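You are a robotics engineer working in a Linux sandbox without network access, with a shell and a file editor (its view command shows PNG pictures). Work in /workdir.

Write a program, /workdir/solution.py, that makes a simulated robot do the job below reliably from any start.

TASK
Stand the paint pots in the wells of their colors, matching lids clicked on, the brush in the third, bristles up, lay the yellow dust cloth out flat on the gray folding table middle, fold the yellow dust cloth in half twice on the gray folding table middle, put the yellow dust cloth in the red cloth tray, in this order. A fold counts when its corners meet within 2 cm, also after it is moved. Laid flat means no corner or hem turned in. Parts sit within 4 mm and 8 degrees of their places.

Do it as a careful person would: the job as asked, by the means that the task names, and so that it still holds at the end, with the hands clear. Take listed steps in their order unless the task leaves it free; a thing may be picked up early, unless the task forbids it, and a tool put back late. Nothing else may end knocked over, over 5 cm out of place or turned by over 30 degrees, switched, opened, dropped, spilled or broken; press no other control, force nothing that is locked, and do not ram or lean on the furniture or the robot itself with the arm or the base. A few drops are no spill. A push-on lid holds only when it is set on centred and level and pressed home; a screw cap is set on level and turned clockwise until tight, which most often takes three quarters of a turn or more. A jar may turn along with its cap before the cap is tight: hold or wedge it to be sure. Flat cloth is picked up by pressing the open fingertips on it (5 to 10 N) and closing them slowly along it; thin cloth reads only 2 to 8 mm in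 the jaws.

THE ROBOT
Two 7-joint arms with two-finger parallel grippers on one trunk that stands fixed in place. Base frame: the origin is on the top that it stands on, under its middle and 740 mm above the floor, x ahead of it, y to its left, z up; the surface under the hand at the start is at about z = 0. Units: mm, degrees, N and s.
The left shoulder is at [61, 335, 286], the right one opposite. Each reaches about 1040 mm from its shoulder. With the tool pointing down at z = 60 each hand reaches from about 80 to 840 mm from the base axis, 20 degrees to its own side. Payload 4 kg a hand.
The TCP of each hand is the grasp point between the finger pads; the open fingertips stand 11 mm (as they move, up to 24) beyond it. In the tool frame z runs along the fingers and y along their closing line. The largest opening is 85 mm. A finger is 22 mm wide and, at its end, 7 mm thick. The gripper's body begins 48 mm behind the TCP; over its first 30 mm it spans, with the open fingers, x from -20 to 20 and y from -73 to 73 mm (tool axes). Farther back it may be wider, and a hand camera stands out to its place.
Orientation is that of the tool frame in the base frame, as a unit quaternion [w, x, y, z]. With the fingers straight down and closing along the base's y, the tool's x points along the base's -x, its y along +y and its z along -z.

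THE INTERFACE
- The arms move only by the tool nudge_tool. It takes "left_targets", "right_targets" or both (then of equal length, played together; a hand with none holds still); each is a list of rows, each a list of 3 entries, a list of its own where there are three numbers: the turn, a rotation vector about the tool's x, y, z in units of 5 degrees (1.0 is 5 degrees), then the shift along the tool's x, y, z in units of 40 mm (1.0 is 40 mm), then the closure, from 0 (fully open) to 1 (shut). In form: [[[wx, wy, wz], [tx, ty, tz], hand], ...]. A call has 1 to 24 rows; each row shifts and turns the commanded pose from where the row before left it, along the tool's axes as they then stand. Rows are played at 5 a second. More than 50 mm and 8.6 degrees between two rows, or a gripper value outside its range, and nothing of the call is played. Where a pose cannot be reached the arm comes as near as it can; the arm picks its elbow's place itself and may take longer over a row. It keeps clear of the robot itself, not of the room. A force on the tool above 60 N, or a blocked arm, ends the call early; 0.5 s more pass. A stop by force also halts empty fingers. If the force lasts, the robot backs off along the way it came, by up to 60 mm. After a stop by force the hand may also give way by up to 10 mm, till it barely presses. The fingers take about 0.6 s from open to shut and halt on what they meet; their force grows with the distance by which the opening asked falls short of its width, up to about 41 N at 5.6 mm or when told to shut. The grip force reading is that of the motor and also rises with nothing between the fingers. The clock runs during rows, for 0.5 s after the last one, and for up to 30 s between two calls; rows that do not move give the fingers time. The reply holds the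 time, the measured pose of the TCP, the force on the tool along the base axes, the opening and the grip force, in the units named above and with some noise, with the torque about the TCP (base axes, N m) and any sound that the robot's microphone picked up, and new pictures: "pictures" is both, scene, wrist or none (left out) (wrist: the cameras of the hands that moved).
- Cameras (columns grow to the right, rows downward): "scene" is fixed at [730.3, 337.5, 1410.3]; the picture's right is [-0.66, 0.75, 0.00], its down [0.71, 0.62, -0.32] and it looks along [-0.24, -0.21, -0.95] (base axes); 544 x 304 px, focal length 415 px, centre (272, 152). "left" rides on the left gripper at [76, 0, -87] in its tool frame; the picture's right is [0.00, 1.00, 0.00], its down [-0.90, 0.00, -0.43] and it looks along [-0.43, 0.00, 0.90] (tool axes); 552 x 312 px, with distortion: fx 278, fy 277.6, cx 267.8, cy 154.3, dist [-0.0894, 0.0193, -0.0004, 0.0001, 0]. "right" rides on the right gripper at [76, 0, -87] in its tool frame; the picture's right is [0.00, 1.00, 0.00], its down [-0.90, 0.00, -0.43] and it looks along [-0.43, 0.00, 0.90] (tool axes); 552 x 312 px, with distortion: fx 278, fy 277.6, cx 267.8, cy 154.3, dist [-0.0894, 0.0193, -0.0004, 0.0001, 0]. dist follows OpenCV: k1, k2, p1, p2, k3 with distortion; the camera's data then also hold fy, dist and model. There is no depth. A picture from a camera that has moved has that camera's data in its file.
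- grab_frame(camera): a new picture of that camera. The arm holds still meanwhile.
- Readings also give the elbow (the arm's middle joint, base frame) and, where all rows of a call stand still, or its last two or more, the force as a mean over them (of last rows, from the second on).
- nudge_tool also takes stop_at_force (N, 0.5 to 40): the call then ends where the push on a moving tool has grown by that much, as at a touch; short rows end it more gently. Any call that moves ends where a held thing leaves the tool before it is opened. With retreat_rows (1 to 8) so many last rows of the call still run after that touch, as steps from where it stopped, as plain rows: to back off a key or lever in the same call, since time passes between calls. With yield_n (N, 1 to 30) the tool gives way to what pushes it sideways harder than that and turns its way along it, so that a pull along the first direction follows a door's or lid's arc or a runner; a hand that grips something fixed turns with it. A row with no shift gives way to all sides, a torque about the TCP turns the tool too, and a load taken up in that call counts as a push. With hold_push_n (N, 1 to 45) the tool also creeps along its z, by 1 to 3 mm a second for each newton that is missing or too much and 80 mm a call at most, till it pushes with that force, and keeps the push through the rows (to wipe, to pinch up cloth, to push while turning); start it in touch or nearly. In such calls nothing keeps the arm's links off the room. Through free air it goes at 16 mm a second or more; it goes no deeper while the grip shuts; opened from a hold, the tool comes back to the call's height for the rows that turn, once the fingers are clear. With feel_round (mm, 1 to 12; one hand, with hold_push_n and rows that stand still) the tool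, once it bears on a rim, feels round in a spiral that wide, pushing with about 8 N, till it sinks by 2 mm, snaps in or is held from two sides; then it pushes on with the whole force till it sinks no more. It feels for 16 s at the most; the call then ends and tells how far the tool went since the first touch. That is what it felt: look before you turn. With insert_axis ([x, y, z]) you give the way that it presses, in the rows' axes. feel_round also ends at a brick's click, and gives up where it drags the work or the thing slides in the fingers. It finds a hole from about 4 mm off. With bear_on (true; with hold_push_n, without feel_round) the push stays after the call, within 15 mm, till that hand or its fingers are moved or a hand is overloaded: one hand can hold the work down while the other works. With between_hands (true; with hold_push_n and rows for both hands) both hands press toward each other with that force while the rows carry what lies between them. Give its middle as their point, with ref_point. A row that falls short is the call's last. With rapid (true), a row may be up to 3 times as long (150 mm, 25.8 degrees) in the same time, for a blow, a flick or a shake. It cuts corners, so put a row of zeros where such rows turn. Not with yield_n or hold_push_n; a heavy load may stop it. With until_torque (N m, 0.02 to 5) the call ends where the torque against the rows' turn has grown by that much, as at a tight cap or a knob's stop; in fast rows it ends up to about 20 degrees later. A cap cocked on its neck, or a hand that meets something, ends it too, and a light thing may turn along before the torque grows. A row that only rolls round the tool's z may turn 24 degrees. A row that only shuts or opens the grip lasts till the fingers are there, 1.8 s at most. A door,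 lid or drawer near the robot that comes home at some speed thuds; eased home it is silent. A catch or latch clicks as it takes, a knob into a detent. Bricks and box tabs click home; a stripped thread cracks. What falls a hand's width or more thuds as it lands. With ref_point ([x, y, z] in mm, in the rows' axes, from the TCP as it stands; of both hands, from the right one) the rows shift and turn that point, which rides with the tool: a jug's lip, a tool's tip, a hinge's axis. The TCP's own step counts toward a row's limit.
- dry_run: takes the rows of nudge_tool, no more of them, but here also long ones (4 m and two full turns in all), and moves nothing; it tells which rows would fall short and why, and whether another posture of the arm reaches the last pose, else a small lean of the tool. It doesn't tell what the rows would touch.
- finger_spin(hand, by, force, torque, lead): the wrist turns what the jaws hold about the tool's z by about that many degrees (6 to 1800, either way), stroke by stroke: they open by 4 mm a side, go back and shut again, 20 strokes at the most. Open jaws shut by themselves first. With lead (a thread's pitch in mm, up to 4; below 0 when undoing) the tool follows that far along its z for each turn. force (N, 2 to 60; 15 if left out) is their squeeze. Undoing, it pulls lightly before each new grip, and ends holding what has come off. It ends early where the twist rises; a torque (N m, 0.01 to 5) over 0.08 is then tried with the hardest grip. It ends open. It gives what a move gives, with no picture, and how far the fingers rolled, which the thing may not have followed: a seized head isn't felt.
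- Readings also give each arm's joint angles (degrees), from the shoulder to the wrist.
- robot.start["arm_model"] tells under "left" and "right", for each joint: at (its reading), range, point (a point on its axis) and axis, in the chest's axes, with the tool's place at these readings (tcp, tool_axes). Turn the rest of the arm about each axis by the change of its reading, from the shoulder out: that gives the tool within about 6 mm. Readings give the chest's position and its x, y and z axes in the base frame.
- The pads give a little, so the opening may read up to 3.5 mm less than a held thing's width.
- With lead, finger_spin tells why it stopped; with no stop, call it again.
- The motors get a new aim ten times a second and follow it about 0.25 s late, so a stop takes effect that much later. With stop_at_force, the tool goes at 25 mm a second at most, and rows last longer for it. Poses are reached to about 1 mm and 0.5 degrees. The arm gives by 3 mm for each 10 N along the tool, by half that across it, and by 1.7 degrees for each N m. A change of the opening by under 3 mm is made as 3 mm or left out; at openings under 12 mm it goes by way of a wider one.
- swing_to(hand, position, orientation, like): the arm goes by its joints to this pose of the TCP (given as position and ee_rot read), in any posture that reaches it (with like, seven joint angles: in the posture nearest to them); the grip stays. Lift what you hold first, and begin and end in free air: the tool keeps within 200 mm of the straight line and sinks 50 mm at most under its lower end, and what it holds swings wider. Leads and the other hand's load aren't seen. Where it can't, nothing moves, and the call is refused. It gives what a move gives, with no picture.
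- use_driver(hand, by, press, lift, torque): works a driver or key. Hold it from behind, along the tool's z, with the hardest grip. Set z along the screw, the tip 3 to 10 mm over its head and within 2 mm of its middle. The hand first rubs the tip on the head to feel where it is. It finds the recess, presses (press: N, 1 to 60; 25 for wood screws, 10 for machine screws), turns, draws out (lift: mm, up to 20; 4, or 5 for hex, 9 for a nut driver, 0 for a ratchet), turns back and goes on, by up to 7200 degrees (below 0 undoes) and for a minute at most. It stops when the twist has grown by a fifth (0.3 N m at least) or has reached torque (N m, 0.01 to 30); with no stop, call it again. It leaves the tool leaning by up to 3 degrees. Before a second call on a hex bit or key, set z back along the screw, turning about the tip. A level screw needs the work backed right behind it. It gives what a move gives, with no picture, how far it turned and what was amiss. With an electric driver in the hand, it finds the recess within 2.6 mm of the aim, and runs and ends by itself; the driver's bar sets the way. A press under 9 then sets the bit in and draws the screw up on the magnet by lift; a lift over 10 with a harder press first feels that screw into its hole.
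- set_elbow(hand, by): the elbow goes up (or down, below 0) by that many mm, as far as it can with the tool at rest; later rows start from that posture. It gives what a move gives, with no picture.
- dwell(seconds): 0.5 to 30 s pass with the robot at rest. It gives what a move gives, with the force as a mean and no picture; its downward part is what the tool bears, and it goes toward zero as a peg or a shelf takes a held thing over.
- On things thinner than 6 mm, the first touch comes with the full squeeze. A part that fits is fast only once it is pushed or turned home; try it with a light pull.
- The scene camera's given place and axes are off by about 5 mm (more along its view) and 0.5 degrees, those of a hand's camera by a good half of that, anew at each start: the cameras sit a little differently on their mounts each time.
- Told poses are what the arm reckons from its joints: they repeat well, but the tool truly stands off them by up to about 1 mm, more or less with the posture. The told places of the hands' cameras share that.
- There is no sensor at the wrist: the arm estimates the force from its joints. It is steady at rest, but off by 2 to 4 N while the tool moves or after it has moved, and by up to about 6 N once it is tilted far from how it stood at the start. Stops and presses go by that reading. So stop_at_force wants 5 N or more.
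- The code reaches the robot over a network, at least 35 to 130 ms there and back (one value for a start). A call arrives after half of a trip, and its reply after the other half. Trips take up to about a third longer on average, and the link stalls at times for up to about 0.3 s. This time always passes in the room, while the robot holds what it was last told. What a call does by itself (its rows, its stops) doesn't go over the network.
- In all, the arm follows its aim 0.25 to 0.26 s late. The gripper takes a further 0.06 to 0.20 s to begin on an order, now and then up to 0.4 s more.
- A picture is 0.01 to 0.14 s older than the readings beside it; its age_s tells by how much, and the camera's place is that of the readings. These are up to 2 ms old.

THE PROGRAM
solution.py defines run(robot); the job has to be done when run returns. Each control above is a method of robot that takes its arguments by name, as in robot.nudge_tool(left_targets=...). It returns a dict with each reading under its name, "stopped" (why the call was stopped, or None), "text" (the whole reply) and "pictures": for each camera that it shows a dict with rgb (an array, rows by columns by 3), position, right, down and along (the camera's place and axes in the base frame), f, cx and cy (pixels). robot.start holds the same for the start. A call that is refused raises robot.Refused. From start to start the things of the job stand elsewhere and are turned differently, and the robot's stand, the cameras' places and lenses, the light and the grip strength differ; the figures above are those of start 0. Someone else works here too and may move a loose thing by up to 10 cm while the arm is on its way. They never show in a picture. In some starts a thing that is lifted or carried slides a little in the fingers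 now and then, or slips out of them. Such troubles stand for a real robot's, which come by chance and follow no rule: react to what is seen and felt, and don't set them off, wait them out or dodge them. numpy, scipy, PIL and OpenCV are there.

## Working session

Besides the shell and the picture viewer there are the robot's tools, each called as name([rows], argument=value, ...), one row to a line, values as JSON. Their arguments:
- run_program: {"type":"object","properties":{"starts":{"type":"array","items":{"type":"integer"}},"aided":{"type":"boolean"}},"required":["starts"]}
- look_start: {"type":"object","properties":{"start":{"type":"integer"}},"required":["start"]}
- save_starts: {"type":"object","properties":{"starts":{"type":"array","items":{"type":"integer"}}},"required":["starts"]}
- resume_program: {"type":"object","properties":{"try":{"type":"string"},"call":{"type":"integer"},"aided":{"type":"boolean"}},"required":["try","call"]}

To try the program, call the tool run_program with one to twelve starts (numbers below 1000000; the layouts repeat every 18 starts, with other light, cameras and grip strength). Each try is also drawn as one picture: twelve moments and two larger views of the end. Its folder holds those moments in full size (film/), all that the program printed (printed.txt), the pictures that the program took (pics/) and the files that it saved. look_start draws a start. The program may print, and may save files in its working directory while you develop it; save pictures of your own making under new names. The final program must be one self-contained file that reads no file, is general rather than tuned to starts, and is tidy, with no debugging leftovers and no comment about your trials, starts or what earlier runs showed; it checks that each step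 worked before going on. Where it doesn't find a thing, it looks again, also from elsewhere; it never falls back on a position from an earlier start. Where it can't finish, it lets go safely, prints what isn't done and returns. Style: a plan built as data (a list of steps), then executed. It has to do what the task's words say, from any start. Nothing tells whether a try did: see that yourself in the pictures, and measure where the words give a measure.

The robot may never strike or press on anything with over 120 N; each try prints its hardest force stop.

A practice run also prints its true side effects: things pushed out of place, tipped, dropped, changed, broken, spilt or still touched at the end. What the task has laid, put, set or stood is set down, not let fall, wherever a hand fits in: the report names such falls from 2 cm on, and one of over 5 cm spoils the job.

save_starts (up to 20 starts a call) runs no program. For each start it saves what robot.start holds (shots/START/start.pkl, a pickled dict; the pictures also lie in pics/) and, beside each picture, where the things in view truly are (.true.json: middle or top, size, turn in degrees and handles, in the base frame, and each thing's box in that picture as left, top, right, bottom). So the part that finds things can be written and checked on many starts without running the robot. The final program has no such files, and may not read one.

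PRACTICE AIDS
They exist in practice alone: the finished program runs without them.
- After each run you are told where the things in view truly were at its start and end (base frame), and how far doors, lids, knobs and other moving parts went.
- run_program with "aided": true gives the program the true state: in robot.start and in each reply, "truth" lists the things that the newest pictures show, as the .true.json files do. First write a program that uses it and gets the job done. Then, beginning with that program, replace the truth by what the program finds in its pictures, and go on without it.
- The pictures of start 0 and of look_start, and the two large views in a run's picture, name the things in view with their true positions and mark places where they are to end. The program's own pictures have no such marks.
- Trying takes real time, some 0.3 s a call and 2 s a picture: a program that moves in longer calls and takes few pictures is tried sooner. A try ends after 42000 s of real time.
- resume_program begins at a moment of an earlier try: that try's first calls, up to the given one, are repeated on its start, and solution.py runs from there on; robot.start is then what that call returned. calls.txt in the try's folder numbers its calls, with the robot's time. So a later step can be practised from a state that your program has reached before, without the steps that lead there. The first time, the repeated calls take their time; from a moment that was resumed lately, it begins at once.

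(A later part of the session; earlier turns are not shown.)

```bash
cd /workdir && cat src/b_plan.py
```

```text
# ---------------------------------------------------------------- rehearsing a motion

FORBIDDEN = 100.0               # the cost from which a way is not gone
SAFE_HEIGHT = 130.0             # fingertips this high pass over all that stands on the table

# Balls that cover the hand, in the tool's axes: x, y when shut, y gained for each mm of opening, z, radius.
FINGER_BALLS = np.array([(x, s * y, s * 0.5, z, r) for s in (-1, 1) for x, y, z, r in (
    (-6, 3, -5, 5), (6, 3, -5, 5), (-5, 5, -18, 7), (5, 5, -18, 7), (0, 9, -32, 11), (0, 16, -48, 15))])
PALM_BALLS = np.array([(0, -41, -0.14, -68, 22), (0, 41, 0.14, -68, 22), (0, 0, 0, -75, 28), (0, 0, 0, -115, 44),
                       (0, 0, 0, -160, 46), (0, 0, 0, -210, 46), (0, 0, 0, -260, 48), (0, 0, 0, -310, 54),
                       (78, 0, 0, -97, 33), (45, 0, 0, -120, 30)])
HAND_BALLS = np.vstack([FINGER_BALLS, PALM_BALLS])
COLUMN_HEIGHTS = np.arange(30.0, 300, 50)
BALL_RADII = np.r_[HAND_BALLS[:, 4], [48.0] * 4, [54.0] * 6, [52.0] * len(COLUMN_HEIGHTS)]
OUTER = slice(0, len(HAND_BALLS))
COARSE = np.r_[4, 10, len(FINGER_BALLS):len(BALL_RADII)]
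COARSE_RADII = BALL_RADII[COARSE] + np.r_[18, 18, [0] * (len(COARSE) - 2)]
# The robot's own middle: its foot, the plate on it, the mast and the head.
TRUNK_BALLS = np.array([(0, 0, 15, 54), (45, 0, 98, 36), (0, 0, 98, 40), (-50, 0, 98, 40), (-100, 0, 98, 45)]
                       + [(-0.27 * z, 0, 100 + z, 32) for z in range(40, 800, 45)] + [(-220, 0, 950, 130)], float)


def hand_balls(poses):
    opening = poses[..., 6, None]
    z = HAND_BALLS[:, 3] + (np.arange(len(HAND_BALLS)) < len(FINGER_BALLS)) * tip_reach(opening)
    local = np.stack([HAND_BALLS[:, 0] + 0 * z, HAND_BALLS[:, 1] + HAND_BALLS[:, 2] * opening, z], -1)
    return poses[..., None, :3] + local @ np.swapaxes(axes_of(poses), -1, -2)


def arm_balls(model, poses, points):
    shoulder, elbow, wrist = (points[..., i, None, :] for i in (1, 3, 5))
    column = np.c_[np.tile(model.foot[:2], (len(COLUMN_HEIGHTS), 1)), COLUMN_HEIGHTS]
    return np.concatenate([hand_balls(poses),
                           wrist + (elbow - wrist) * np.linspace(0.2, 0.8, 4)[:, None],
                           elbow + (shoulder - elbow) * np.linspace(0, 0.85, 6)[:, None],
                           np.broadcast_to(column, poses.shape[:-1] + column.shape)], -2)


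def gap_between(a, a_radii, b, b_radii):
    """The least gap between two sets of balls, over all leading axes."""
    square = (a ** 2).sum(-1)[..., :, None] + (b ** 2).sum(-1)[..., None, :] - 2 * a @ np.swapaxes(b, -1, -2)
    return (np.sqrt(np.maximum(square, 0)) - a_radii[:, None] - b_radii).min((-1, -2))


def block(a, b, radius, height):
    """Something that stands on the table: a line in the plane, a radius round it, and its height."""
    return np.array([a[0], a[1], b[0], b[1], radius, height], float)


def table_top(left_edge):
    return block((-1e4, left_edge - 1e5), (1e4, left_edge - 1e5), 1e5, 0)


def plan_gap(xy, blocks):
    """How far each point lies from each block's outline, seen from above."""
    start, line = blocks[:, :2], blocks[:, 2:4] - blocks[:, :2]
    offset = np.asarray(xy)[..., None, :2] - start
    along = np.clip((offset * line).sum(-1) / np.maximum((line ** 2).sum(-1), 1e-9), 0, 1)
    return np.linalg.norm(offset - along[..., None] * line, axis=-1) - blocks[:, 4]


def block_gap(balls, radii, blocks):
    if not len(blocks):
        return np.full(balls.shape[:-2], 1e3)
    blocks = np.array(blocks)
    side, above = plan_gap(balls, blocks), balls[..., 2, None] - blocks[:, 5]
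    gap = np.hypot(np.maximum(side, 0), np.maximum(above, 0)) + np.minimum(np.maximum(side, above), 0)
    return (gap - radii[:, None]).min((-1, -2))


def squeeze(margin, hard, easy):
    """A cost that is nothing with an easy margin, 1 at the hard limit and forbidding beyond it."""
    short = np.maximum(easy - margin, 0) / (easy - hard)
    return np.where(margin < hard, FORBIDDEN * short, short ** 2)


LEANS = np.array([[(x, y) for y in range(-40, 41, 8)] for x in range(-32, 33, 8)], float)


def lean_strains(hand, tips, leans):
    """How hard it comes to the arm to have its fingertips at each place with each of that place's leans."""
    angle = np.radians(np.linalg.norm(leans, axis=-1, keepdims=True))
    back = np.concatenate([-np.radians(leans) * np.sinc(angle / np.pi), np.cos(angle)], -1)
    arm = tips[:, None, None] + back * (WRIST_TO_TCP + 24) - hand.model.shoulder
    span, aside = np.linalg.norm(arm, axis=-1), np.linalg.norm(arm[..., :2], axis=-1)
    trunk = gap_between(tips[:, None, None, None] + back[..., None, :] * np.array([[110.0], [220.0], [330.0]]),
                        np.full(3, 52.0), TRUNK_BALLS[:9, :3], TRUNK_BALLS[:9, 3])
    return sum((np.maximum(short, 0) / scale) ** 2 for short, scale in (
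        (280 - span, 14), (span - 695, 14), (190 - aside, 40), (35 - trunk, 12), (angle[..., 0] - 0.72, 0.03)))


def easy_leans(tips, wishes):
    """For each hand and place of its fingertips, a lean near the wished one that keeps the arm at ease.

    Hands that are near each other splay apart, and lean alike along the line between them."""
    first, last = (tips[hand][:, :2] for hand in (list(tips)[0], list(tips)[-1]))
    span = np.linalg.norm(last - first, axis=1)[:, None, None, None]
    line = np.where(span > 1, (last - first)[:, None, None] / np.maximum(span, 1), [1.0, 0.0])
    grid = LEANS[..., :1] * line + LEANS[..., 1:] * line[..., ::-1] * [-1, 1]
    costs, splays = {}, {}
    for hand, side in zip(tips, (1, -1)):
        splays[hand] = line * side * np.clip((160 - span) / 6, 0, 12) * (span > 1)
        costs[hand] = lean_strains(hand, tips[hand], grid + splays[hand]) \
            + ((grid - wishes[:, None, None]) ** 2).sum(-1) / 15 ** 2
    shared = sum(cost.min(2, keepdims=True) for cost in costs.values())
    leans = {}
    for hand, cost in costs.items():
        cost = np.where(span[..., 0] < 200, cost - cost.min(2, keepdims=True) + shared, cost)
        weight = np.exp(-4 * (cost - cost.min((1, 2), keepdims=True)))[..., None]
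        leans[hand] = (weight * grid).sum((1, 2)) / weight.sum((1, 2)) + splays[hand][:, 0, 0]
    return leans


class Rehearsal:
    """Ways that one hand might go, each a list of key poses, tried on the arm's model."""

    def __init__(self, hand, ways, blocks, from_here=False, steps=3, leaving=False):
        self.ways = np.array(ways)
        model = hand.model
        share = np.arange(1, steps + 1)[:, None] / steps
        legs = self.ways[:, :-1, None] + np.diff(self.ways, axis=1)[:, :, None] * share
        poses = np.concatenate([self.ways[:, :1], legs.reshape(len(ways), -1, 7)], 1)
        q = np.tile(hand.joints, (len(ways), 1)) if from_here else model.upright(poses[:, 0])
        joints, points, misses = [], [], []
        poses = poses[:, int(leaving):]
        for i in range(poses.shape[1]):
            q, at, miss = model.follow(q, poses[:, i], 6)
            joints.append(q), points.append(at), misses.append(miss)
        self.joints = np.degrees(np.stack(joints, 1))
        balls = arm_balls(model, poses, np.stack(points, 1))
        self.balls = balls[:, :, COARSE]
        room = np.minimum(self.joints - model.limits[:, 0], model.limits[:, 1] - self.joints).min(1)
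        own = len(BALL_RADII) - len(COLUMN_HEIGHTS) - 1
        self.parts = {
            "reach": squeeze(-np.max(misses, 0), -6.0, -2.0),
            "joints": squeeze(room, np.array([8, 8, 8, 2.5, 8, 3, 7]), np.array([40, 30, 60, 14, 50, 15, 35])).sum(1),
            "trunk": squeeze(gap_between(self.balls, COARSE_RADII, TRUNK_BALLS[:, :3], TRUNK_BALLS[:, 3]).min(1), 8, 35),
            "column": squeeze(gap_between(balls[:, :, OUTER], BALL_RADII[OUTER], balls[:, :, own:],
                                          BALL_RADII[own:]).min(1), 15, 45),
            "things": 3 * squeeze(block_gap(balls[:, :, OUTER], BALL_RADII[OUTER], blocks[1:]).min(1), 1.5, 14),
            "table": squeeze(block_gap(balls[:, :, len(FINGER_BALLS):own], BALL_RADII[len(FINGER_BALLS):own],
                                       blocks[:1]).min(1), 6, 20)}
        self.cost = sum(self.parts.values())

    def clear_of(self, balls):
        return squeeze(gap_between(self.balls, COARSE_RADII, balls, COARSE_RADII).min(1), 10, 45)


class Body:
    """The robot's controls."""

    def __init__(self, robot):
        self.robot = robot
        self.left, self.right = self.hands = [Hand(side, robot.start) for side in ("left", "right")]
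        self.reply = robot.start
        self.heard, self.row_reached = "", 0
        self.table = table_top(1e4)
        self.things = lambda: []

    def blocks(self):
        """The table's top and then all that stands on it."""
        return [self.table] + self.things()

    def other(self, hand):
        return self.right if hand is self.left else self.left

    def take(self, reply):
        self.reply = reply
        self.heard += reply["text"]
        for hand in self.hands:
            hand.read(reply)
        return reply["stopped"]

    @staticmethod
    def row(a, b):
        axes = axes_of(a)
        spin = Rotation.from_matrix(axes.T @ axes_of(b)).as_rotvec(degrees=True) / 5
        return [spin.tolist(), (axes.T @ (b[:3] - a[:3]) / 40).tolist(), float(np.clip(1 - b[6] / FULL_OPEN, 0, 1))]

    def play(self, path, **options):
        """Plays a path; tells why it stopped early, or None."""
        count = len(path.rows[path.hands[0]]) - 1
        for first in range(0, count, 24):
            rows = {hand: path.rows[hand][first:first + 25] for hand in path.hands}
            targets = {hand.side + "_targets": [self.row(a, b) for a, b in zip(poses, poses[1:])]
                       for hand, poses in rows.items()}
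            stopped = self.take(self.robot.nudge_tool(**targets, **options))
            for hand, poses in rows.items():
                hand.aim = poses[-1]
                if stopped or "hold_push_n" in options or rows_between(hand.aim, hand.pose, 1.6, 1.0) > 1:
                    down = axes_of(hand.pose)[:, 2]
                    load = -float(hand.force @ down)
                    hand.aim = moved(hand.pose, opening=hand.aim[6])
                    hand.aim[:3] += down * GIVE * (load if load > 4 and not stopped else 0)
            if stopped:
                row = re.search(r"row (\d+)", stopped)
                self.row_reached = min(count, first + (int(row.group(1)) if row else 24))
                return stopped
        return None

    def play_out(self, path):
        """Plays a path to its end, also where the cloth leaves a hand on the way; tells whether it did leave."""
        stopped, left = self.play(path), False
        while stopped:
            if "left the tool" not in stopped:
                raise Trouble(f"the way is barred: {stopped}")
            rest = [path.rows[hand][self.row_reached:] for hand in path.hands]
            path, left = Path(*path.hands).through(rest, 130), True
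            stopped = self.play(path)
        return left

    def rate(self, ways):
        """The cost of each way. Both hands go the ways of the same number together; a hand with none rests."""
        trials = [Rehearsal(hand, ways.get(hand, [[self.rest_pose(hand)]]), self.blocks()) for hand in self.hands]
        return trials[0].cost + trials[1].cost + 2 * trials[0].clear_of(trials[1].balls)

    def polish(self, ways, stiffness, rounds=5, count=36):
        """Searches at random for leans that make these ways easier; the fingertips keep their places.

        For each key, the stiffness is the cost of ten degrees; the first key keeps its lean. Gives the cost and the ways."""
        random = np.random.default_rng(0)
        tips = {hand: np.array([np.r_[tip_of(p), p[3:]] for p in way]) for hand, way in ways.items()}
        places = np.linspace(0, 4, len(stiffness))[:, None]
        blend = np.maximum(0, 1 - abs(places - np.arange(1, 5)))
        blend[1:, 0] = np.maximum(blend[1:, 0], places[1:, 0] < 1)
        best, spread = np.zeros((len(ways), 4, 2)), 9.0
        for _ in range(rounds):
            shape = (count,) + best.shape
            draws = best + spread * (random.normal(size=shape) * 0.6 + random.normal(size=(count, 1, 4, 2)) * 0.7) \
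                * (random.random((count, 1, 4, 1)) < 0.7)
            draws[0] = best
            offsets = np.zeros((count, len(ways), len(stiffness), 7))
            offsets[..., 4:6] = blend @ draws
            tried = {hand: by_tips(keys + offsets[:, i]) for i, (hand, keys) in enumerate(tips.items())}
            costs = self.rate(tried) + ((offsets / 10) ** 2).sum((1, 3)) @ stiffness
            i = np.argmin(costs)
            best, spread = draws[i], spread * (0.9 if costs[i] > FORBIDDEN else 0.6)
        return float(costs[i]), {hand: keys[i] for hand, keys in tried.items()}

    def swing(self, hand, goal):
        """Goes by the joints to this pose, with the elbow up; tells what hindered it, or None."""
        x, y, z, w = Rotation.from_matrix(axes_of(goal)).as_quat()
        like = np.degrees(hand.model.upright(goal[None])[0])
        try:
            stopped = self.take(self.robot.swing_to(hand=hand.side, position=goal[:3].tolist(),
                                                    orientation=[w, x, y, z], like=like.tolist()))
        except self.robot.Refused as refusal:
            return str(refusal)
        hand.aim = moved(hand.pose, opening=hand.aim[6])
        return stopped

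    def rest_pose(self, hand):
        return pose((350, 430), 260, 0, opening=hand.aim[6]) if hand is self.left else \
            pose((290, -270), 260, 20, opening=hand.aim[6])

    def routes(self, hand, goal):
        """Ways of five keys from where the hand is to the goal: at once, early or late, over the top or by the side."""
        start, rest = hand.aim, self.rest_pose(hand)
        quarters = [start + (goal - start) * i / 4 for i in range(5)]
        bow = np.outer([0, 0.8, 1, 0.8, 0], np.eye(7)[2] * 90)
        out = np.outer([0, 0.8, 1, 0.8, 0], np.r_[heading(hand.outward(quarters[2])) * 110, np.zeros(5)])
        rest[3] = quarters[2][3]
        ways = np.array([quarters, quarters + bow, quarters + out, quarters + out + bow,
                         [start, quarters[2], goal, goal, goal], [start, start, start, quarters[2], goal],
                         [start, rest, rest, rest, goal], [start, rest, goal, goal, goal]])
        lengths = [sum(rows_between(a, b) for a, b in zip(way, way[1:])) for way in ways]
        return ways, np.array(lengths) / 25 + [0, 0.1, 0.1, 0.2, 0.3, 0.3, 0.3, 0.3]

    def best_route(self, goals):
        """The best routes of the left and the right hand to their goals, and their cost."""
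        routes = [self.routes(hand, goals[hand]) for hand in self.hands]
        trials = [Rehearsal(hand, ways, self.blocks(), True, leaving=True) for hand, (ways, _) in zip(self.hands, routes)]
        left, right = (trial.cost + (trial.joints[:, -1, 2] / 60) ** 2 + extra for trial, (_, extra) in zip(trials, routes))
        gaps = gap_between(trials[0].balls[:, None], COARSE_RADII, trials[1].balls[None], COARSE_RADII)
        total = left[:, None] + right + 2 * squeeze(gaps[:, :, 1:].min(2), 8, 45)
        i, j = np.unravel_index(np.argmin(total), total.shape)
        return (routes[0][0][i], routes[1][0][j]), float(total[i, j])

    def travel(self, goals):
        """Takes the hands through free air to these poses; a hand with no goal gives way if it must."""
        low = [hand for hand in goals if tip_of(hand.aim)[2] < SAFE_HEIGHT - 25 and apart(hand.aim, goals[hand]) > 40]
        if low:
            self.play(Path(*low).to(*[moved(hand.aim, dz=SAFE_HEIGHT - tip_of(hand.aim)[2]) for hand in low]))
        ways, cost = self.best_route({hand: goals.get(hand, hand.aim) for hand in self.hands})
        if len(goals) == 1 and cost > 2:
            aside = self.best_route({hand: goals.get(hand, self.rest_pose(hand)) for hand in self.hands})
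            ways, cost = min((ways, cost), (aside[0], aside[1] + 0.5), key=lambda choice: choice[1])
        if cost < FORBIDDEN:
            moving = {hand: way for hand, way in zip(self.hands, ways) if hand in goals or np.ptp(way, axis=0).any()}
            stopped = self.play(Path(*moving).through(moving.values()))
        else:
            stopped = self.swing_round(goals)
        if not stopped and not self.arrived(goals):
            stopped = self.swing_round(goals) or (None if self.arrived(goals) else "an arm fell short")
        if stopped:
            raise Trouble(f"the way is barred: {stopped}")

    def arrived(self, goals):
        """Brings elbows that have drifted sideways back up; tells whether the hands are at their goals, and at ease."""
        for hand in goals:
            if abs(math.degrees(hand.joints[2])) > 22:
                with contextlib.suppress(self.robot.Refused):
                    self.take(self.robot.set_elbow(hand=hand.side, by=150))
        return all(rows_between(hand.pose, goal, 9, 5) < 1 and abs(math.degrees(hand.joints[2])) < 80
                   for hand, goal in goals.items())

    def swing_round(self, goals):
        """Reaches the goals by the joints and by way of the rest poses, where no straight route serves."""
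        for hand in sorted(self.hands, key=lambda hand: -hand.sign * hand.aim[1]):
            if rows_between(hand.aim, self.rest_pose(hand)) > 0.5:
                self.swing(hand, self.rest_pose(hand))
        ways, cost = self.best_route({hand: goals.get(hand, hand.aim) for hand in self.hands})
        if cost < FORBIDDEN:
            return self.play(Path(*self.hands).through(ways))
        for hand, goal in goals.items():
            stopped = self.swing(hand, moved(goal, dz=max(0.0, SAFE_HEIGHT + 30 - tip_of(goal)[2])))
            if stopped:
                return stopped
        return self.play(Path(*goals).to(*goals.values()))
```

```bash
cd /workdir && cat src/f_sheet.py src/g_cloth.py
```

```text
# ---------------------------------------------------------------- seeing the cloth

CLOTH = np.array([330.0, 270.0])


def fit_line(points):
    """A point on the line through these points, its direction, and how far they stray from it."""
    dx, dy, x, y = cv2.fitLine(np.float32(points), cv2.DIST_HUBER, 0.7, 0.01, 0.01)[:, 0].astype(float)
    along = np.array([dx, dy]) * np.sign(np.array([dx, dy]) @ (points[-1] - points[0]))
    return np.array([x, y]), along, float(np.std((points - (x, y)) @ across(along)))


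def crossing(first, second):
    normal = across(second[1])
    return first[0] + first[1] * ((second[0] - first[0]) @ normal) / (first[1] @ normal + 1e-9)


@dataclasses.dataclass(eq=False)
class Corner:
    """A point of the outline that may be one of the cloth's corners."""
    xy: np.ndarray
    sides: tuple                # the headings in which the outline leaves it, anticlockwise and clockwise
    index: int
    trust: float


class Sheet:
    """The cloth as one picture shows it from above: its outline runs anticlockwise, a point to each mm."""

    def __init__(self, view, near, reach=330, z=2.0):
        self.grid, colours, seen = view.plan(z, near, reach, 1.0)
        self.shade = colours[..., 0]
        red, blue = colours[..., 1], colours[..., 2]
        yellow = (blue < -0.52) & (red < 0.6) & (red < -0.45 * blue) & seen
        sheen = (blue < -0.3) & (red < -0.45 * blue) & (red > 0) & (self.shade > 0) & seen
        found = blobs(opened(closed(yellow | sheen & closed(yellow, 12), 2), 2), 2500)
        if not found:
            raise Trouble("the cloth is not in sight")
        self.mask = ndimage.binary_fill_holes(found[0])
        border = max(cv2.findContours(self.mask.astype(np.uint8), cv2.RETR_EXTERNAL, cv2.CHAIN_APPROX_NONE)[0], key=len)[:, 0]
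        self.whole = ndimage.minimum_filter(seen, 9, mode="constant")[border[:, 1], border[:, 0]].mean() > 0.985
        points = ndimage.gaussian_filter1d(self.grid[border[:, 1], border[:, 0]], 1.5, axis=0, mode="wrap")
        points = points[::int(np.sign(cv2.contourArea(np.float32(points), True)))]
        run = np.r_[0, np.cumsum(np.linalg.norm(np.diff(points, axis=0), axis=1))]
        self.outline = np.array([np.interp(np.arange(run[-1]), run, column) for column in points.T]).T
        self.area, self.centre = float(self.mask.sum()), self.grid[self.mask].mean(0)

    def stretch(self, first, last):
        return self.outline.take(np.arange(first, last), 0, mode="wrap")

    def quad(self):
        """The four-sided figure that fits the outline; its first side is a long one."""
        box = rectangle(*box_round(self.outline))[::-1]
        box = np.roll(box, int(apart(box[0], box[1]) < apart(box[1], box[2])), 0)
        lines = []
        for a, b in zip(box, np.roll(box, -1, 0)):
            along, depth = ((self.outline - a) @ np.c_[unit(b - a), across(unit(b - a))]).T
            mine = (depth < 45) & (along > 14) & (along < apart(a, b) - 14)
            lines.append(fit_line(self.outline[mine][np.argsort(along[mine])]) if mine.sum() > 20 else (a, unit(b - a)))
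        return np.array([crossing(lines[i - 1], lines[i]) for i in range(4)])

    def flaws(self, size):
        """How far the outline is from a rectangle of this size, in mm: in its sides' lengths, and at its worst point."""
        quad = self.quad()
        lengths = np.linalg.norm(np.roll(quad, -1, 0) - quad, axis=1)
        sides = np.array([block(a, b, 0, 0) for a, b in zip(quad, np.roll(quad, 1, 0))])
        cut = np.linalg.norm(self.outline[:, None] - quad, axis=2).min(0)
        return lengths - np.tile(size, 2), max(cut.max(), plan_gap(self.outline, sides).min(1).max())

    def fits(self, size, share, slack, flaw):
        """Whether it covers this share of a rectangle, with its sides and its worst point no farther off than so many mm."""
        lengths, worst = self.flaws(size)
        return self.area > share * np.prod(size) and abs(lengths).max() < slack and worst < flaw

    @property
    def folded(self):
        """Whether it is small and square like a cloth that is folded."""
        return self.area < 0.6 * np.prod(CLOTH) and self.area > 0.88 * np.prod(box_round(self.outline)[2:])

    def roughness(self, region):
        """The steepest changes of shade within a region, in per cent for each mm."""
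        slopes = np.hypot(*np.gradient(cv2.GaussianBlur(self.shade, (0, 0), 1.8)))
        return 100 * float(np.percentile(slopes[region], 97)) if region.any() else math.inf

    def inside(self, margin):
        return cv2.distanceTransform(self.mask.astype(np.uint8), cv2.DIST_L2, 3) > margin

    def corners(self):
        """The outline's points that look most like a corner lying flat: sharp, square, straight-sided and smooth."""
        before, after = (np.roll(self.outline, step, 0) - self.outline for step in (14, -14))
        angles = np.degrees(np.arctan2(after[:, 0] * before[:, 1] - after[:, 1] * before[:, 0], (after * before).sum(1))) % 360
        inside, corners = self.inside(4), []
        for i in np.flatnonzero((angles == ndimage.minimum_filter1d(angles, 41, mode="wrap")) & (angles < 135)):
            first, second = fit_line(self.stretch(i - 30, i - 4)), fit_line(self.stretch(i + 5, i + 31))
            angle = 180 - wrap(bearing(second[1]) - bearing(first[1]))
            blunt = min(apart(crossing(first, second), self.outline[i]), 8.0)
            inward = bearing(second[1] - first[1])
            rough = self.roughness(inside & (np.linalg.norm(self.grid - self.outline[i], axis=2) < 42))
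            doubt = ((angle - 90) / 22) ** 2 + (max(0.0, blunt - 2) / 2.5) ** 2 + ((first[2] + second[2]) / 1.2) ** 2 \
                + min(3.0, (rough / 2.5) ** 2)
            corners.append(Corner(self.outline[i] - heading(inward) * min(blunt, 2.5),
                                  (bearing(second[1]), bearing(-first[1])), i, math.exp(-doubt / 2)))
        return sorted(corners, key=lambda corner: -corner.trust)


# ---------------------------------------------------------------- handling the cloth
# Most moves with the cloth are of one kind: pinch it, let it hang, glide it onto the table and let go.
# Held by two corners it spreads out. Held by the ends of its middle line it falls in half, corner on corner.

MIDDLE_SIZE = 400.0
ROBOT_BLOCKS = [block((0, 0), (0, 0), 50, 60), block((0, 0), (42, 0), 32, 110),
                block((61, 335), (61, 335), 54, 300), block((61, -335), (61, -335), 54, 300)]


@dataclasses.dataclass
class Grip:
    """A place to pinch: the fingers close along the heading, give or take the play in degrees."""
    xy: np.ndarray
    heading: float
    opening: float
    play: float = 0.0
    height: float = 2.0
    upright: float = 12.0       # the lean that costs one
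    slant: float = None         # at a corner: from the heading to the line that halves the corner


@dataclasses.dataclass
class Hold:
    """How the cloth hangs from its grips, and how it is to lie behind them when it has landed."""
    grips: list
    span: float                 # between the hands
    drop: float                 # from the fingertips down to the hem
    lead: float                 # of the cloth ahead of the hands
    width: float
    body: float = None          # held by an edge or a corner: the heading from there into the cloth
    lean: float = 0.0           # of the fingers, as they let go
    bias: float = 0.0           # of the pinches, forward
    stray: float = 25.0         # the cost of landing wholly outside the table's middle
    nearest: float = 0.0        # the least x that is sought for the middle of the landed cloth
    after: object = None        # from a flight to the cost of what comes next

    @property
    def length(self):
        return self.drop + self.lead

    @property
    def glide(self):
        """Rows of distance ahead, height and span of the fingertips that lay the cloth out behind them, hem first."""
        drop = self.drop
        return np.c_[[(0, drop + 18), (70, drop - 22), (drop / 2 + 58, drop / 2), (drop + 14, 32), (drop + 36, 18)],
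                     [self.span] * 5]


class Lay(Hold):
    """A hold by an edge. Its glide ends straight down, so that the held hem lands ahead, and with a stroke onward."""
    OVER, SLANT = 38.0, -4.0

    @property
    def length(self):
        return self.drop + self.lead + 20

    @property
    def glide(self):
        drop, end = self.drop, self.drop + 32
        return np.c_[[(0, drop + 18), (70, drop - 22), (drop / 2 + 58, drop / 2), (drop + 10, self.OVER + 16), (end, self.OVER),
                      (end + self.SLANT, 5), (end + 35, 5)], [self.span] * 7]


class Stretch(Hold):
    """A hold in which the cloth stays in the air while the hands draw apart, as far as the width."""
    length = 0.0

    @property
    def glide(self):
        return np.array([(0, self.drop + 45, span) for span in np.linspace(self.span, self.width, 3)[1:]])


@dataclasses.dataclass
class Flight:
    """A planned move: each hand's grip and its keys from the pinch on, and how the cloth lands."""
    cost: float
    hold: Hold
    grips: dict
    keys: dict
    course: float
    shape: np.ndarray           # the landed cloth's corners, the two by the hands first

    def part(self, first, last=None):
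        return [keys[first:last] for keys in self.keys.values()]


class ClothHandler:
    """Plans and makes single moves with the cloth."""

    def __init__(self, scene):
        self.scene, self.body = scene, scene.body

    # ------------------------------------------------------------ planning

    @staticmethod
    def pinch_ways(hand, grip):
        """The ways down onto a grip, with their costs."""
        ways, costs = [], []
        for turn in (0.0, -grip.play, grip.play)[:3 if grip.play else 1]:
            for yaw in hand.yaws(grip.xy, grip.heading + 90 + turn):
                for lean in (0, -4, 4, -10, 10, -20, 20):
                    low = tip_pose(grip.xy + heading(yaw) * lean * 0.4, grip.height + abs(lean) * 0.17, yaw,
                                   heading(yaw) * lean, grip.opening)
                    ways.append([moved(low, dz=SAFE_HEIGHT), moved(low, dz=40), low])
                    costs.append((turn / 15) ** 2 + (lean / grip.upright) ** 2)
        return np.array(ways), np.array(costs)

    def pinches(self, grips, keep=3):
        """The cheapest ways to take the grips, no two alike in their wrists' turns: (cost, {hand: (grip, pose)})."""
        body, found = self.body, []
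        for hands in itertools.permutations(body.hands):
            options = [self.pinch_ways(hand, grip) for hand, grip in zip(hands, grips)]
            options += [(np.array([[body.rest_pose(hands[1])] * 3]), 0.0)] * (2 - len(grips))
            trials = [Rehearsal(hand, ways, body.blocks(), steps=1) for hand, (ways, _) in zip(hands, options)]
            costs = [trial.cost + extra for trial, (_, extra) in zip(trials, options)]
            picks = np.array(list(itertools.product(*[np.argsort(cost)[:10] for cost in costs])))
            gaps = gap_between(trials[0].balls[picks[:, 0]], COARSE_RADII, trials[1].balls[picks[:, 1]], COARSE_RADII)
            total = sum(cost[pick] for cost, pick in zip(costs, picks.T)) + 2 * squeeze(gaps.min(1), 10, 45)
            seen = []
            for i in np.argsort(total):
                lows = np.array([trial.ways[pick, -1] for trial, pick in zip(trials, picks[i])])
                if total[i] < FORBIDDEN and all(abs(lows[:, 3] - other).max() > 90 for other in seen):
                    seen.append(lows[:, 3])
                    found.append((float(total[i]), dict(zip(hands, zip(grips, lows)))))
        return sorted(found, key=lambda option: option[0])[:keep]

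    def ease(self, grips):
        """The cost of taking these grips."""
        return min([FORBIDDEN] + [cost for cost, _ in self.pinches(grips, 1)])

    def outside(self, corners):
        """The share of a rectangle that lies outside the table's middle."""
        u, v = (share.reshape(-1, 1) for share in np.meshgrid(*[np.linspace(0.03, 0.97, 12)] * 2))
        points = corners[..., :1, :] + u * (corners[..., 1:2, :] - corners[..., :1, :]) \
            + v * (corners[..., 3:, :] - corners[..., :1, :])
        return np.clip((abs(points - self.scene.middle).max(-1) - MIDDLE_SIZE / 2) / 24 + 0.5, 0, 1).mean(-1)

    def room(self, points):
        """How far these places on the table are from the robot and from all that stands there."""
        return plan_gap(points, np.array(ROBOT_BLOCKS + self.body.things())).min(-1)

    def landings(self, hold):
        """Places to land the cloth on: rows of cost, the hands' last x and y, and their course; and the cloth's corners."""
        shifts = np.array([(x, y) for x in range(-40, 161, 20) for y in range(-120, 121, 30)], float)
        centres = np.maximum(self.scene.middle, (hold.nearest, -math.inf)) + shifts
        swept = np.array([(u, v) for u in np.linspace(-hold.glide[-1, 0], hold.lead + 10, 9)
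                          for v in np.linspace(-0.5, 0.5, 9) * hold.width])
        rows, corners = [], []
        for course in range(-180, 180, 15):
            ends = centres + heading(course) * (hold.length / 2 - hold.lead)
            shapes = centres[:, None] + rectangle((0, 0), course, hold.length, hold.width)
            cost = hold.stray * self.outside(shapes) + (shifts ** 2).sum(1) / 130 ** 2 \
                + 2 * squeeze(self.room(ends[:, None] + spun(swept, course)).min(1), 4, 25)
            best = np.argsort(cost)[[0, 1, 2, 4, 7, 11, 17, 25]]
            rows.append(np.c_[cost[best], ends[best], np.full(len(best), course)]), corners.append(shapes[best])
        rows, corners = np.vstack(rows), np.vstack(corners)
        return rows[rows[:, 0] < FORBIDDEN], corners[rows[:, 0] < FORBIDDEN]

    @staticmethod
    def ways(hold, taken, ends, courses):
        """For each landing, each hand's keys from the pinch to the end of the glide, and how far the cloth turns."""
        glide, places = hold.glide, np.array([grip.xy for grip, _ in taken.values()])
        centre = places.mean(0)
        line = bearing(places[0] - places[-1]) if len(places) == 2 else hold.body + 90
        if hold.body is None:
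            turns = wrap(courses - line - 90, 180)
        else:
            ahead = line + 90 + 180 * (abs(wrap(line + 90 - hold.body)) < 90)
            turns = wrap(courses - ahead)
        onward, before = (np.array([heading(angle) for angle in angles]) for angles in (courses, courses - turns))
        shares = np.r_[0, 0, 0.33, 0.67, [1] * (1 + len(glide))]
        spans = np.r_[[hold.span] * 5, glide[:, 2]][:, None]
        ways = {}
        for (hand, (grip, low)), side in zip(taken.items(), (1, -1) if len(places) == 2 else (0,)):
            half = np.array([[heading(line + turn * share) * side for share in shares] for turn in turns])
            keys = np.zeros(half.shape[:2] + (7,))
            keys[:, :, :2] = centre + (ends - onward * glide[-1, 0] - centre)[:, None] * shares[:, None] + half * spans / 2
            keys[:, 5:, :2] += onward[:, None] * glide[:, :1]
            keys[:, 0, :2] = grip.xy
            keys[:, :, 2] = np.r_[max(min(110.0, hold.drop / 2), tip_of(low)[2]), [hold.drop + 45] * 4, glide[:, 1]]
            twist = 0.0
            if grip.slant is not None:
                twist = wrap(bearing(-heading(line) * side - heading(ahead)) - grip.heading - grip.slant)
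            keys[:, :, 3] = low[3] + turns[:, None] * shares + twist * np.r_[0, 0.5, [1] * (3 + len(glide))]
            ways[hand] = keys
        wishes = onward[:, None] * hold.lean * np.r_[[0] * (2 + len(glide)), 0.4, 0.9, 1][:, None]
        leans = easy_leans({hand: keys[:, :, :3].reshape(-1, 3) for hand, keys in ways.items()}, wishes.reshape(-1, 2))
        for hand, (grip, low) in taken.items():
            keys = ways[hand]
            keys[:, :, 4:6] = leans[hand].reshape(wishes.shape)
            keys[:, 0, 4:6] = (keys[:, 0, 4:6] + low[4:6]) / 2
            ways[hand] = np.concatenate([np.tile(low, (len(turns), 1, 1)), by_tips(keys)], 1)
            ways[hand][:, :2, :2] += before[:, None] * hold.bias
        return ways, turns

    def plan(self, hold, held=False):
        """The best flight for a hold, or None. Where its grips are held already, they are given for each hand."""
        pinches = [(0.0, {hand: (grip, hand.aim) for hand, grip in held.items()})] if held else self.pinches(hold.grips)
        rows, shapes = self.landings(hold) if pinches else ((), ())
        flights = []
        for cost, taken in pinches if len(rows) else ():
            ways, turns = self.ways(hold, taken, rows[:, 1:3], rows[:, 3])
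            total = cost + rows[:, 0] + (turns / 120) ** 2
            easy = np.ones(len(rows), bool)
            for hand, keys in ways.items():
                azimuth = np.degrees(np.arctan2(*(keys[:, :, 1::-1] - hand.model.shoulder[1::-1]).transpose(2, 0, 1)))
                easy &= abs(keys[:, :, 3] - azimuth).max(1) < 185
            picks = np.flatnonzero(easy)[np.argsort(total[easy])[:48]]
            strains = self.body.rate({hand: keys[picks] for hand, keys in ways.items()}) if len(picks) else ()
            flights += [(Flight(total[i] + strain, hold, {hand: grip for hand, (grip, _) in taken.items()},
                                {hand: keys[i] for hand, keys in ways.items()}, rows[i, 3], shapes[i]), strain)
                        for i, strain in zip(picks, strains)]
        flights.sort(key=lambda pair: pair[0].cost)
        for flight, strain in flights[:3] if flights and flights[0][0].cost >= FORBIDDEN else ():
            eased, flight.keys = self.body.polish(flight.keys, np.r_[[0.02] * (len(hold.glide) + 4), 0.1, 0.3])
            flight.cost += eased - strain
        tried = []
        for flight in sorted((flight for flight, _ in flights), key=lambda flight: flight.cost):
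            if flight.cost >= min([FORBIDDEN] + [other.cost - 0.3 for other in tried]) or len(tried) == 16:
                break
            if all(abs(flight.shape - other.shape).max() > 45 for other in tried):
                flight.cost += min(FORBIDDEN / 2, hold.after(flight)) if hold.after else 0
                tried.append(flight)
        return min(tried, key=lambda flight: flight.cost, default=None)

    # ------------------------------------------------------------ moving

    def touch_down(self, lows, force):
        """Sets the fingertips on the cloth in these poses; a hand with none keeps out of the way."""
        body = self.body
        body.travel({hand: moved(lows[hand], dz=SAFE_HEIGHT) if hand in lows else body.rest_pose(hand) for hand in body.hands})
        body.play_out(Path(*lows).to(*[moved(low, dz=14) for low in lows.values()])
                      .to(*[moved(low, dz=1) for low in lows.values()], rows=2))
        body.play(Path(*lows).wait(4), hold_push_n=force)

    def slide_jaws(self, hands, openings, force, stroke=(0.0, 0.0)):
        """Opens or closes the fingers step by step while their tips stay pressed on the cloth."""
        path, step = Path(*hands), np.array(stroke) / len(openings)
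        for opening in openings:
            path.to(*[moved(p, step, 0.6 * (tip_reach(opening) - tip_reach(p[6])), opening) for p in path.ends()])
        self.body.play(path.wait(2) if step.any() else path, hold_push_n=force)

    def pinch(self, flight, force):
        """Pinches the cloth up and lifts it a little; gives the thickness in each of the hold's grips."""
        hands, opening = list(flight.keys), flight.hold.grips[0].opening
        self.touch_down({hand: keys[0] for hand, keys in flight.keys.items()}, force)
        self.slide_jaws(hands, [*np.linspace(opening, 14, round(opening / 16))[1:], 0.0], force)
        self.body.play_out(Path(*hands).up(28, speed=60))
        return np.array([hand.opening for hand in hands])

    def put_back(self, flight):
        """Undoes a pinch: the fingers draw the cloth flat again as they open."""
        hands, opening = list(flight.keys), flight.hold.grips[0].opening
        self.body.play_out(Path(*hands).up(-27, speed=60))
        self.body.play(Path(*hands).wait(2), hold_push_n=6)
        self.slide_jaws(hands, np.linspace(14, min(FULL_OPEN, opening + 2), round(opening / 14)), 6)
        self.body.play_out(Path(*hands).up(30, speed=90))

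    def carried(self, flight):
        """The flight's grips, as they are now held."""
        return {hand: Grip(tip_of(hand.aim)[:2], grip.heading + hand.aim[3] - flight.keys[hand][0, 3], grip.opening)
                for hand, grip in flight.grips.items()}

    def stretch(self, flight):
        """Lets the pinched cloth hang and draws the hands apart till it is taut; gives the flight that did it, or None."""
        hands, hold = list(flight.keys), flight.hold
        gap = apart(*[grip.xy for grip in hold.grips])
        for widest in (400, 320, 260):
            flight = self.plan(Stretch(hold.grips, gap, 335, 0, max(widest, gap + 10), hold.body, stray=0, nearest=320),
                               dict(zip(hands, hold.grips)))
            if flight:
                self.body.play_out(Path(*hands).through(flight.part(1, 2), 130).through(flight.part(2, 6), 190).wait(2))
                self.body.play(Path(*hands).through(flight.part(6), 12), stop_at_force=6)
                return flight
        return None

    def glide(self, flight):
        """Lets the pinched cloth hang, and lays it out behind the hands."""
        hands = list(flight.keys)
        self.body.play_out(Path(*hands).through(flight.part(1, 2), 130).through(flight.part(2, 7), 190).wait(4))
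        self.body.play_out(Path(*hands).through(flight.part(7, 9), 150).through(flight.part(9, 11), 90))

    def let_go(self, flight):
        """Lets go of a crease and draws the fingers off it."""
        path = Path(*flight.keys).grip(36, 2).wait(1)
        self.body.play_out(path.to(*[moved(p, heading(flight.course) * 40, 30) for p in path.ends()], speed=80).up(70))

    def set_down(self, flight):
        """Lands the held hem. The fingers open, pressed on it, as they stroke onward, and so draw the pinches flat."""
        hands, landed = list(flight.keys), [moved(keys[-2], dz=np.linalg.norm(keys[-2, 4:6]) * 0.17) for keys in flight.keys.values()]
        self.body.play_out(Path(*hands).to(*landed, speed=60).wait(1))
        self.body.play(Path(*hands).wait(3), hold_push_n=7)
        self.slide_jaws(hands, np.linspace(12, 44, 5), 7, heading(flight.course) * np.diff(flight.hold.glide[-2:, 0]))
        self.body.play_out(Path(*hands).up(30, speed=90).up(70))

    def pat(self, spots, outward, height=2.0):
        """Presses creases flat with the shut fingertips, spot after spot, each time coming down outward."""
        for _, taken in self.pinches([Grip(spots[-1], bearing(outward), 0.0, 25, height, upright=8)], 1):
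            (hand, (_, low)), = taken.items()
            lows = [moved(low, spot - spots[-1]) for spot in spots]
            self.body.travel({hand: moved(lows[0], -outward * 25, 90)})
            path = Path(hand).to(moved(lows[0], -outward * 25, 24))
            for low in lows:
                self.body.play_out(path.to(moved(low, dz=3), speed=60))
                self.body.play(Path(hand).wait(6), hold_push_n=14)
                path = Path(hand).to(moved(low, dz=10))
            self.body.play_out(path.up(90))

    def drag(self, corners, goal):
        """Slides a folded cloth, with the open fingertips pressed on its middle, till its corners lie at the goal."""
        hand, start, end = self.body.left, corners.mean(0), goal.mean(0)
        diagonal = bearing(corners[3] - corners[1])
        shares, ways, costs = np.linspace(0, 1, 7), [], []
        least = wrap(bearing(goal[3] - goal[1]) - diagonal)
        for bow, late, yaw, lean, whole in itertools.product((0, 0.1, 0.2, -0.1), (0.0, 0.35), hand.yaws(start, diagonal + 90),
                                                             (0, -8, 8), (least, least + 360)[:1 + (least < -90)]):
            places = start + np.outer(shares, end - start) + np.outer(np.sin(np.pi * shares ** 0.7), across(end - start) * bow)
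            turns = whole * np.clip((shares - late) / 0.6, 0, 1)
            room = self.room(np.array([place + spun(corners - start, turn) for place, turn in zip(places, turns)]))
            ways.append([tip_pose(place, 7, yaw + turn, heading(yaw + turn) * lean, 80) for place, turn in zip(places, turns)])
            costs.append(abs(bow) * 8 + abs(lean) / 4 + late + abs(whole) / 90
                         + 3 * np.minimum(squeeze(room[1:].min(), 0, 30), 20))
        costs = self.body.rate({hand: np.array(ways)}) + costs
        if costs.min() >= FORBIDDEN:
            raise Trouble("no way to slide the cloth")
        way = np.array(ways[np.argmin(costs)])
        self.touch_down({hand: way[0]}, 9)
        self.body.play(Path(hand).through([way[1:] + np.eye(7)[2] * (hand.aim[2] - way[0, 2])], 90).wait(1), hold_push_n=9)
        self.body.play_out(Path(hand).up(30, speed=80).up(70))
```

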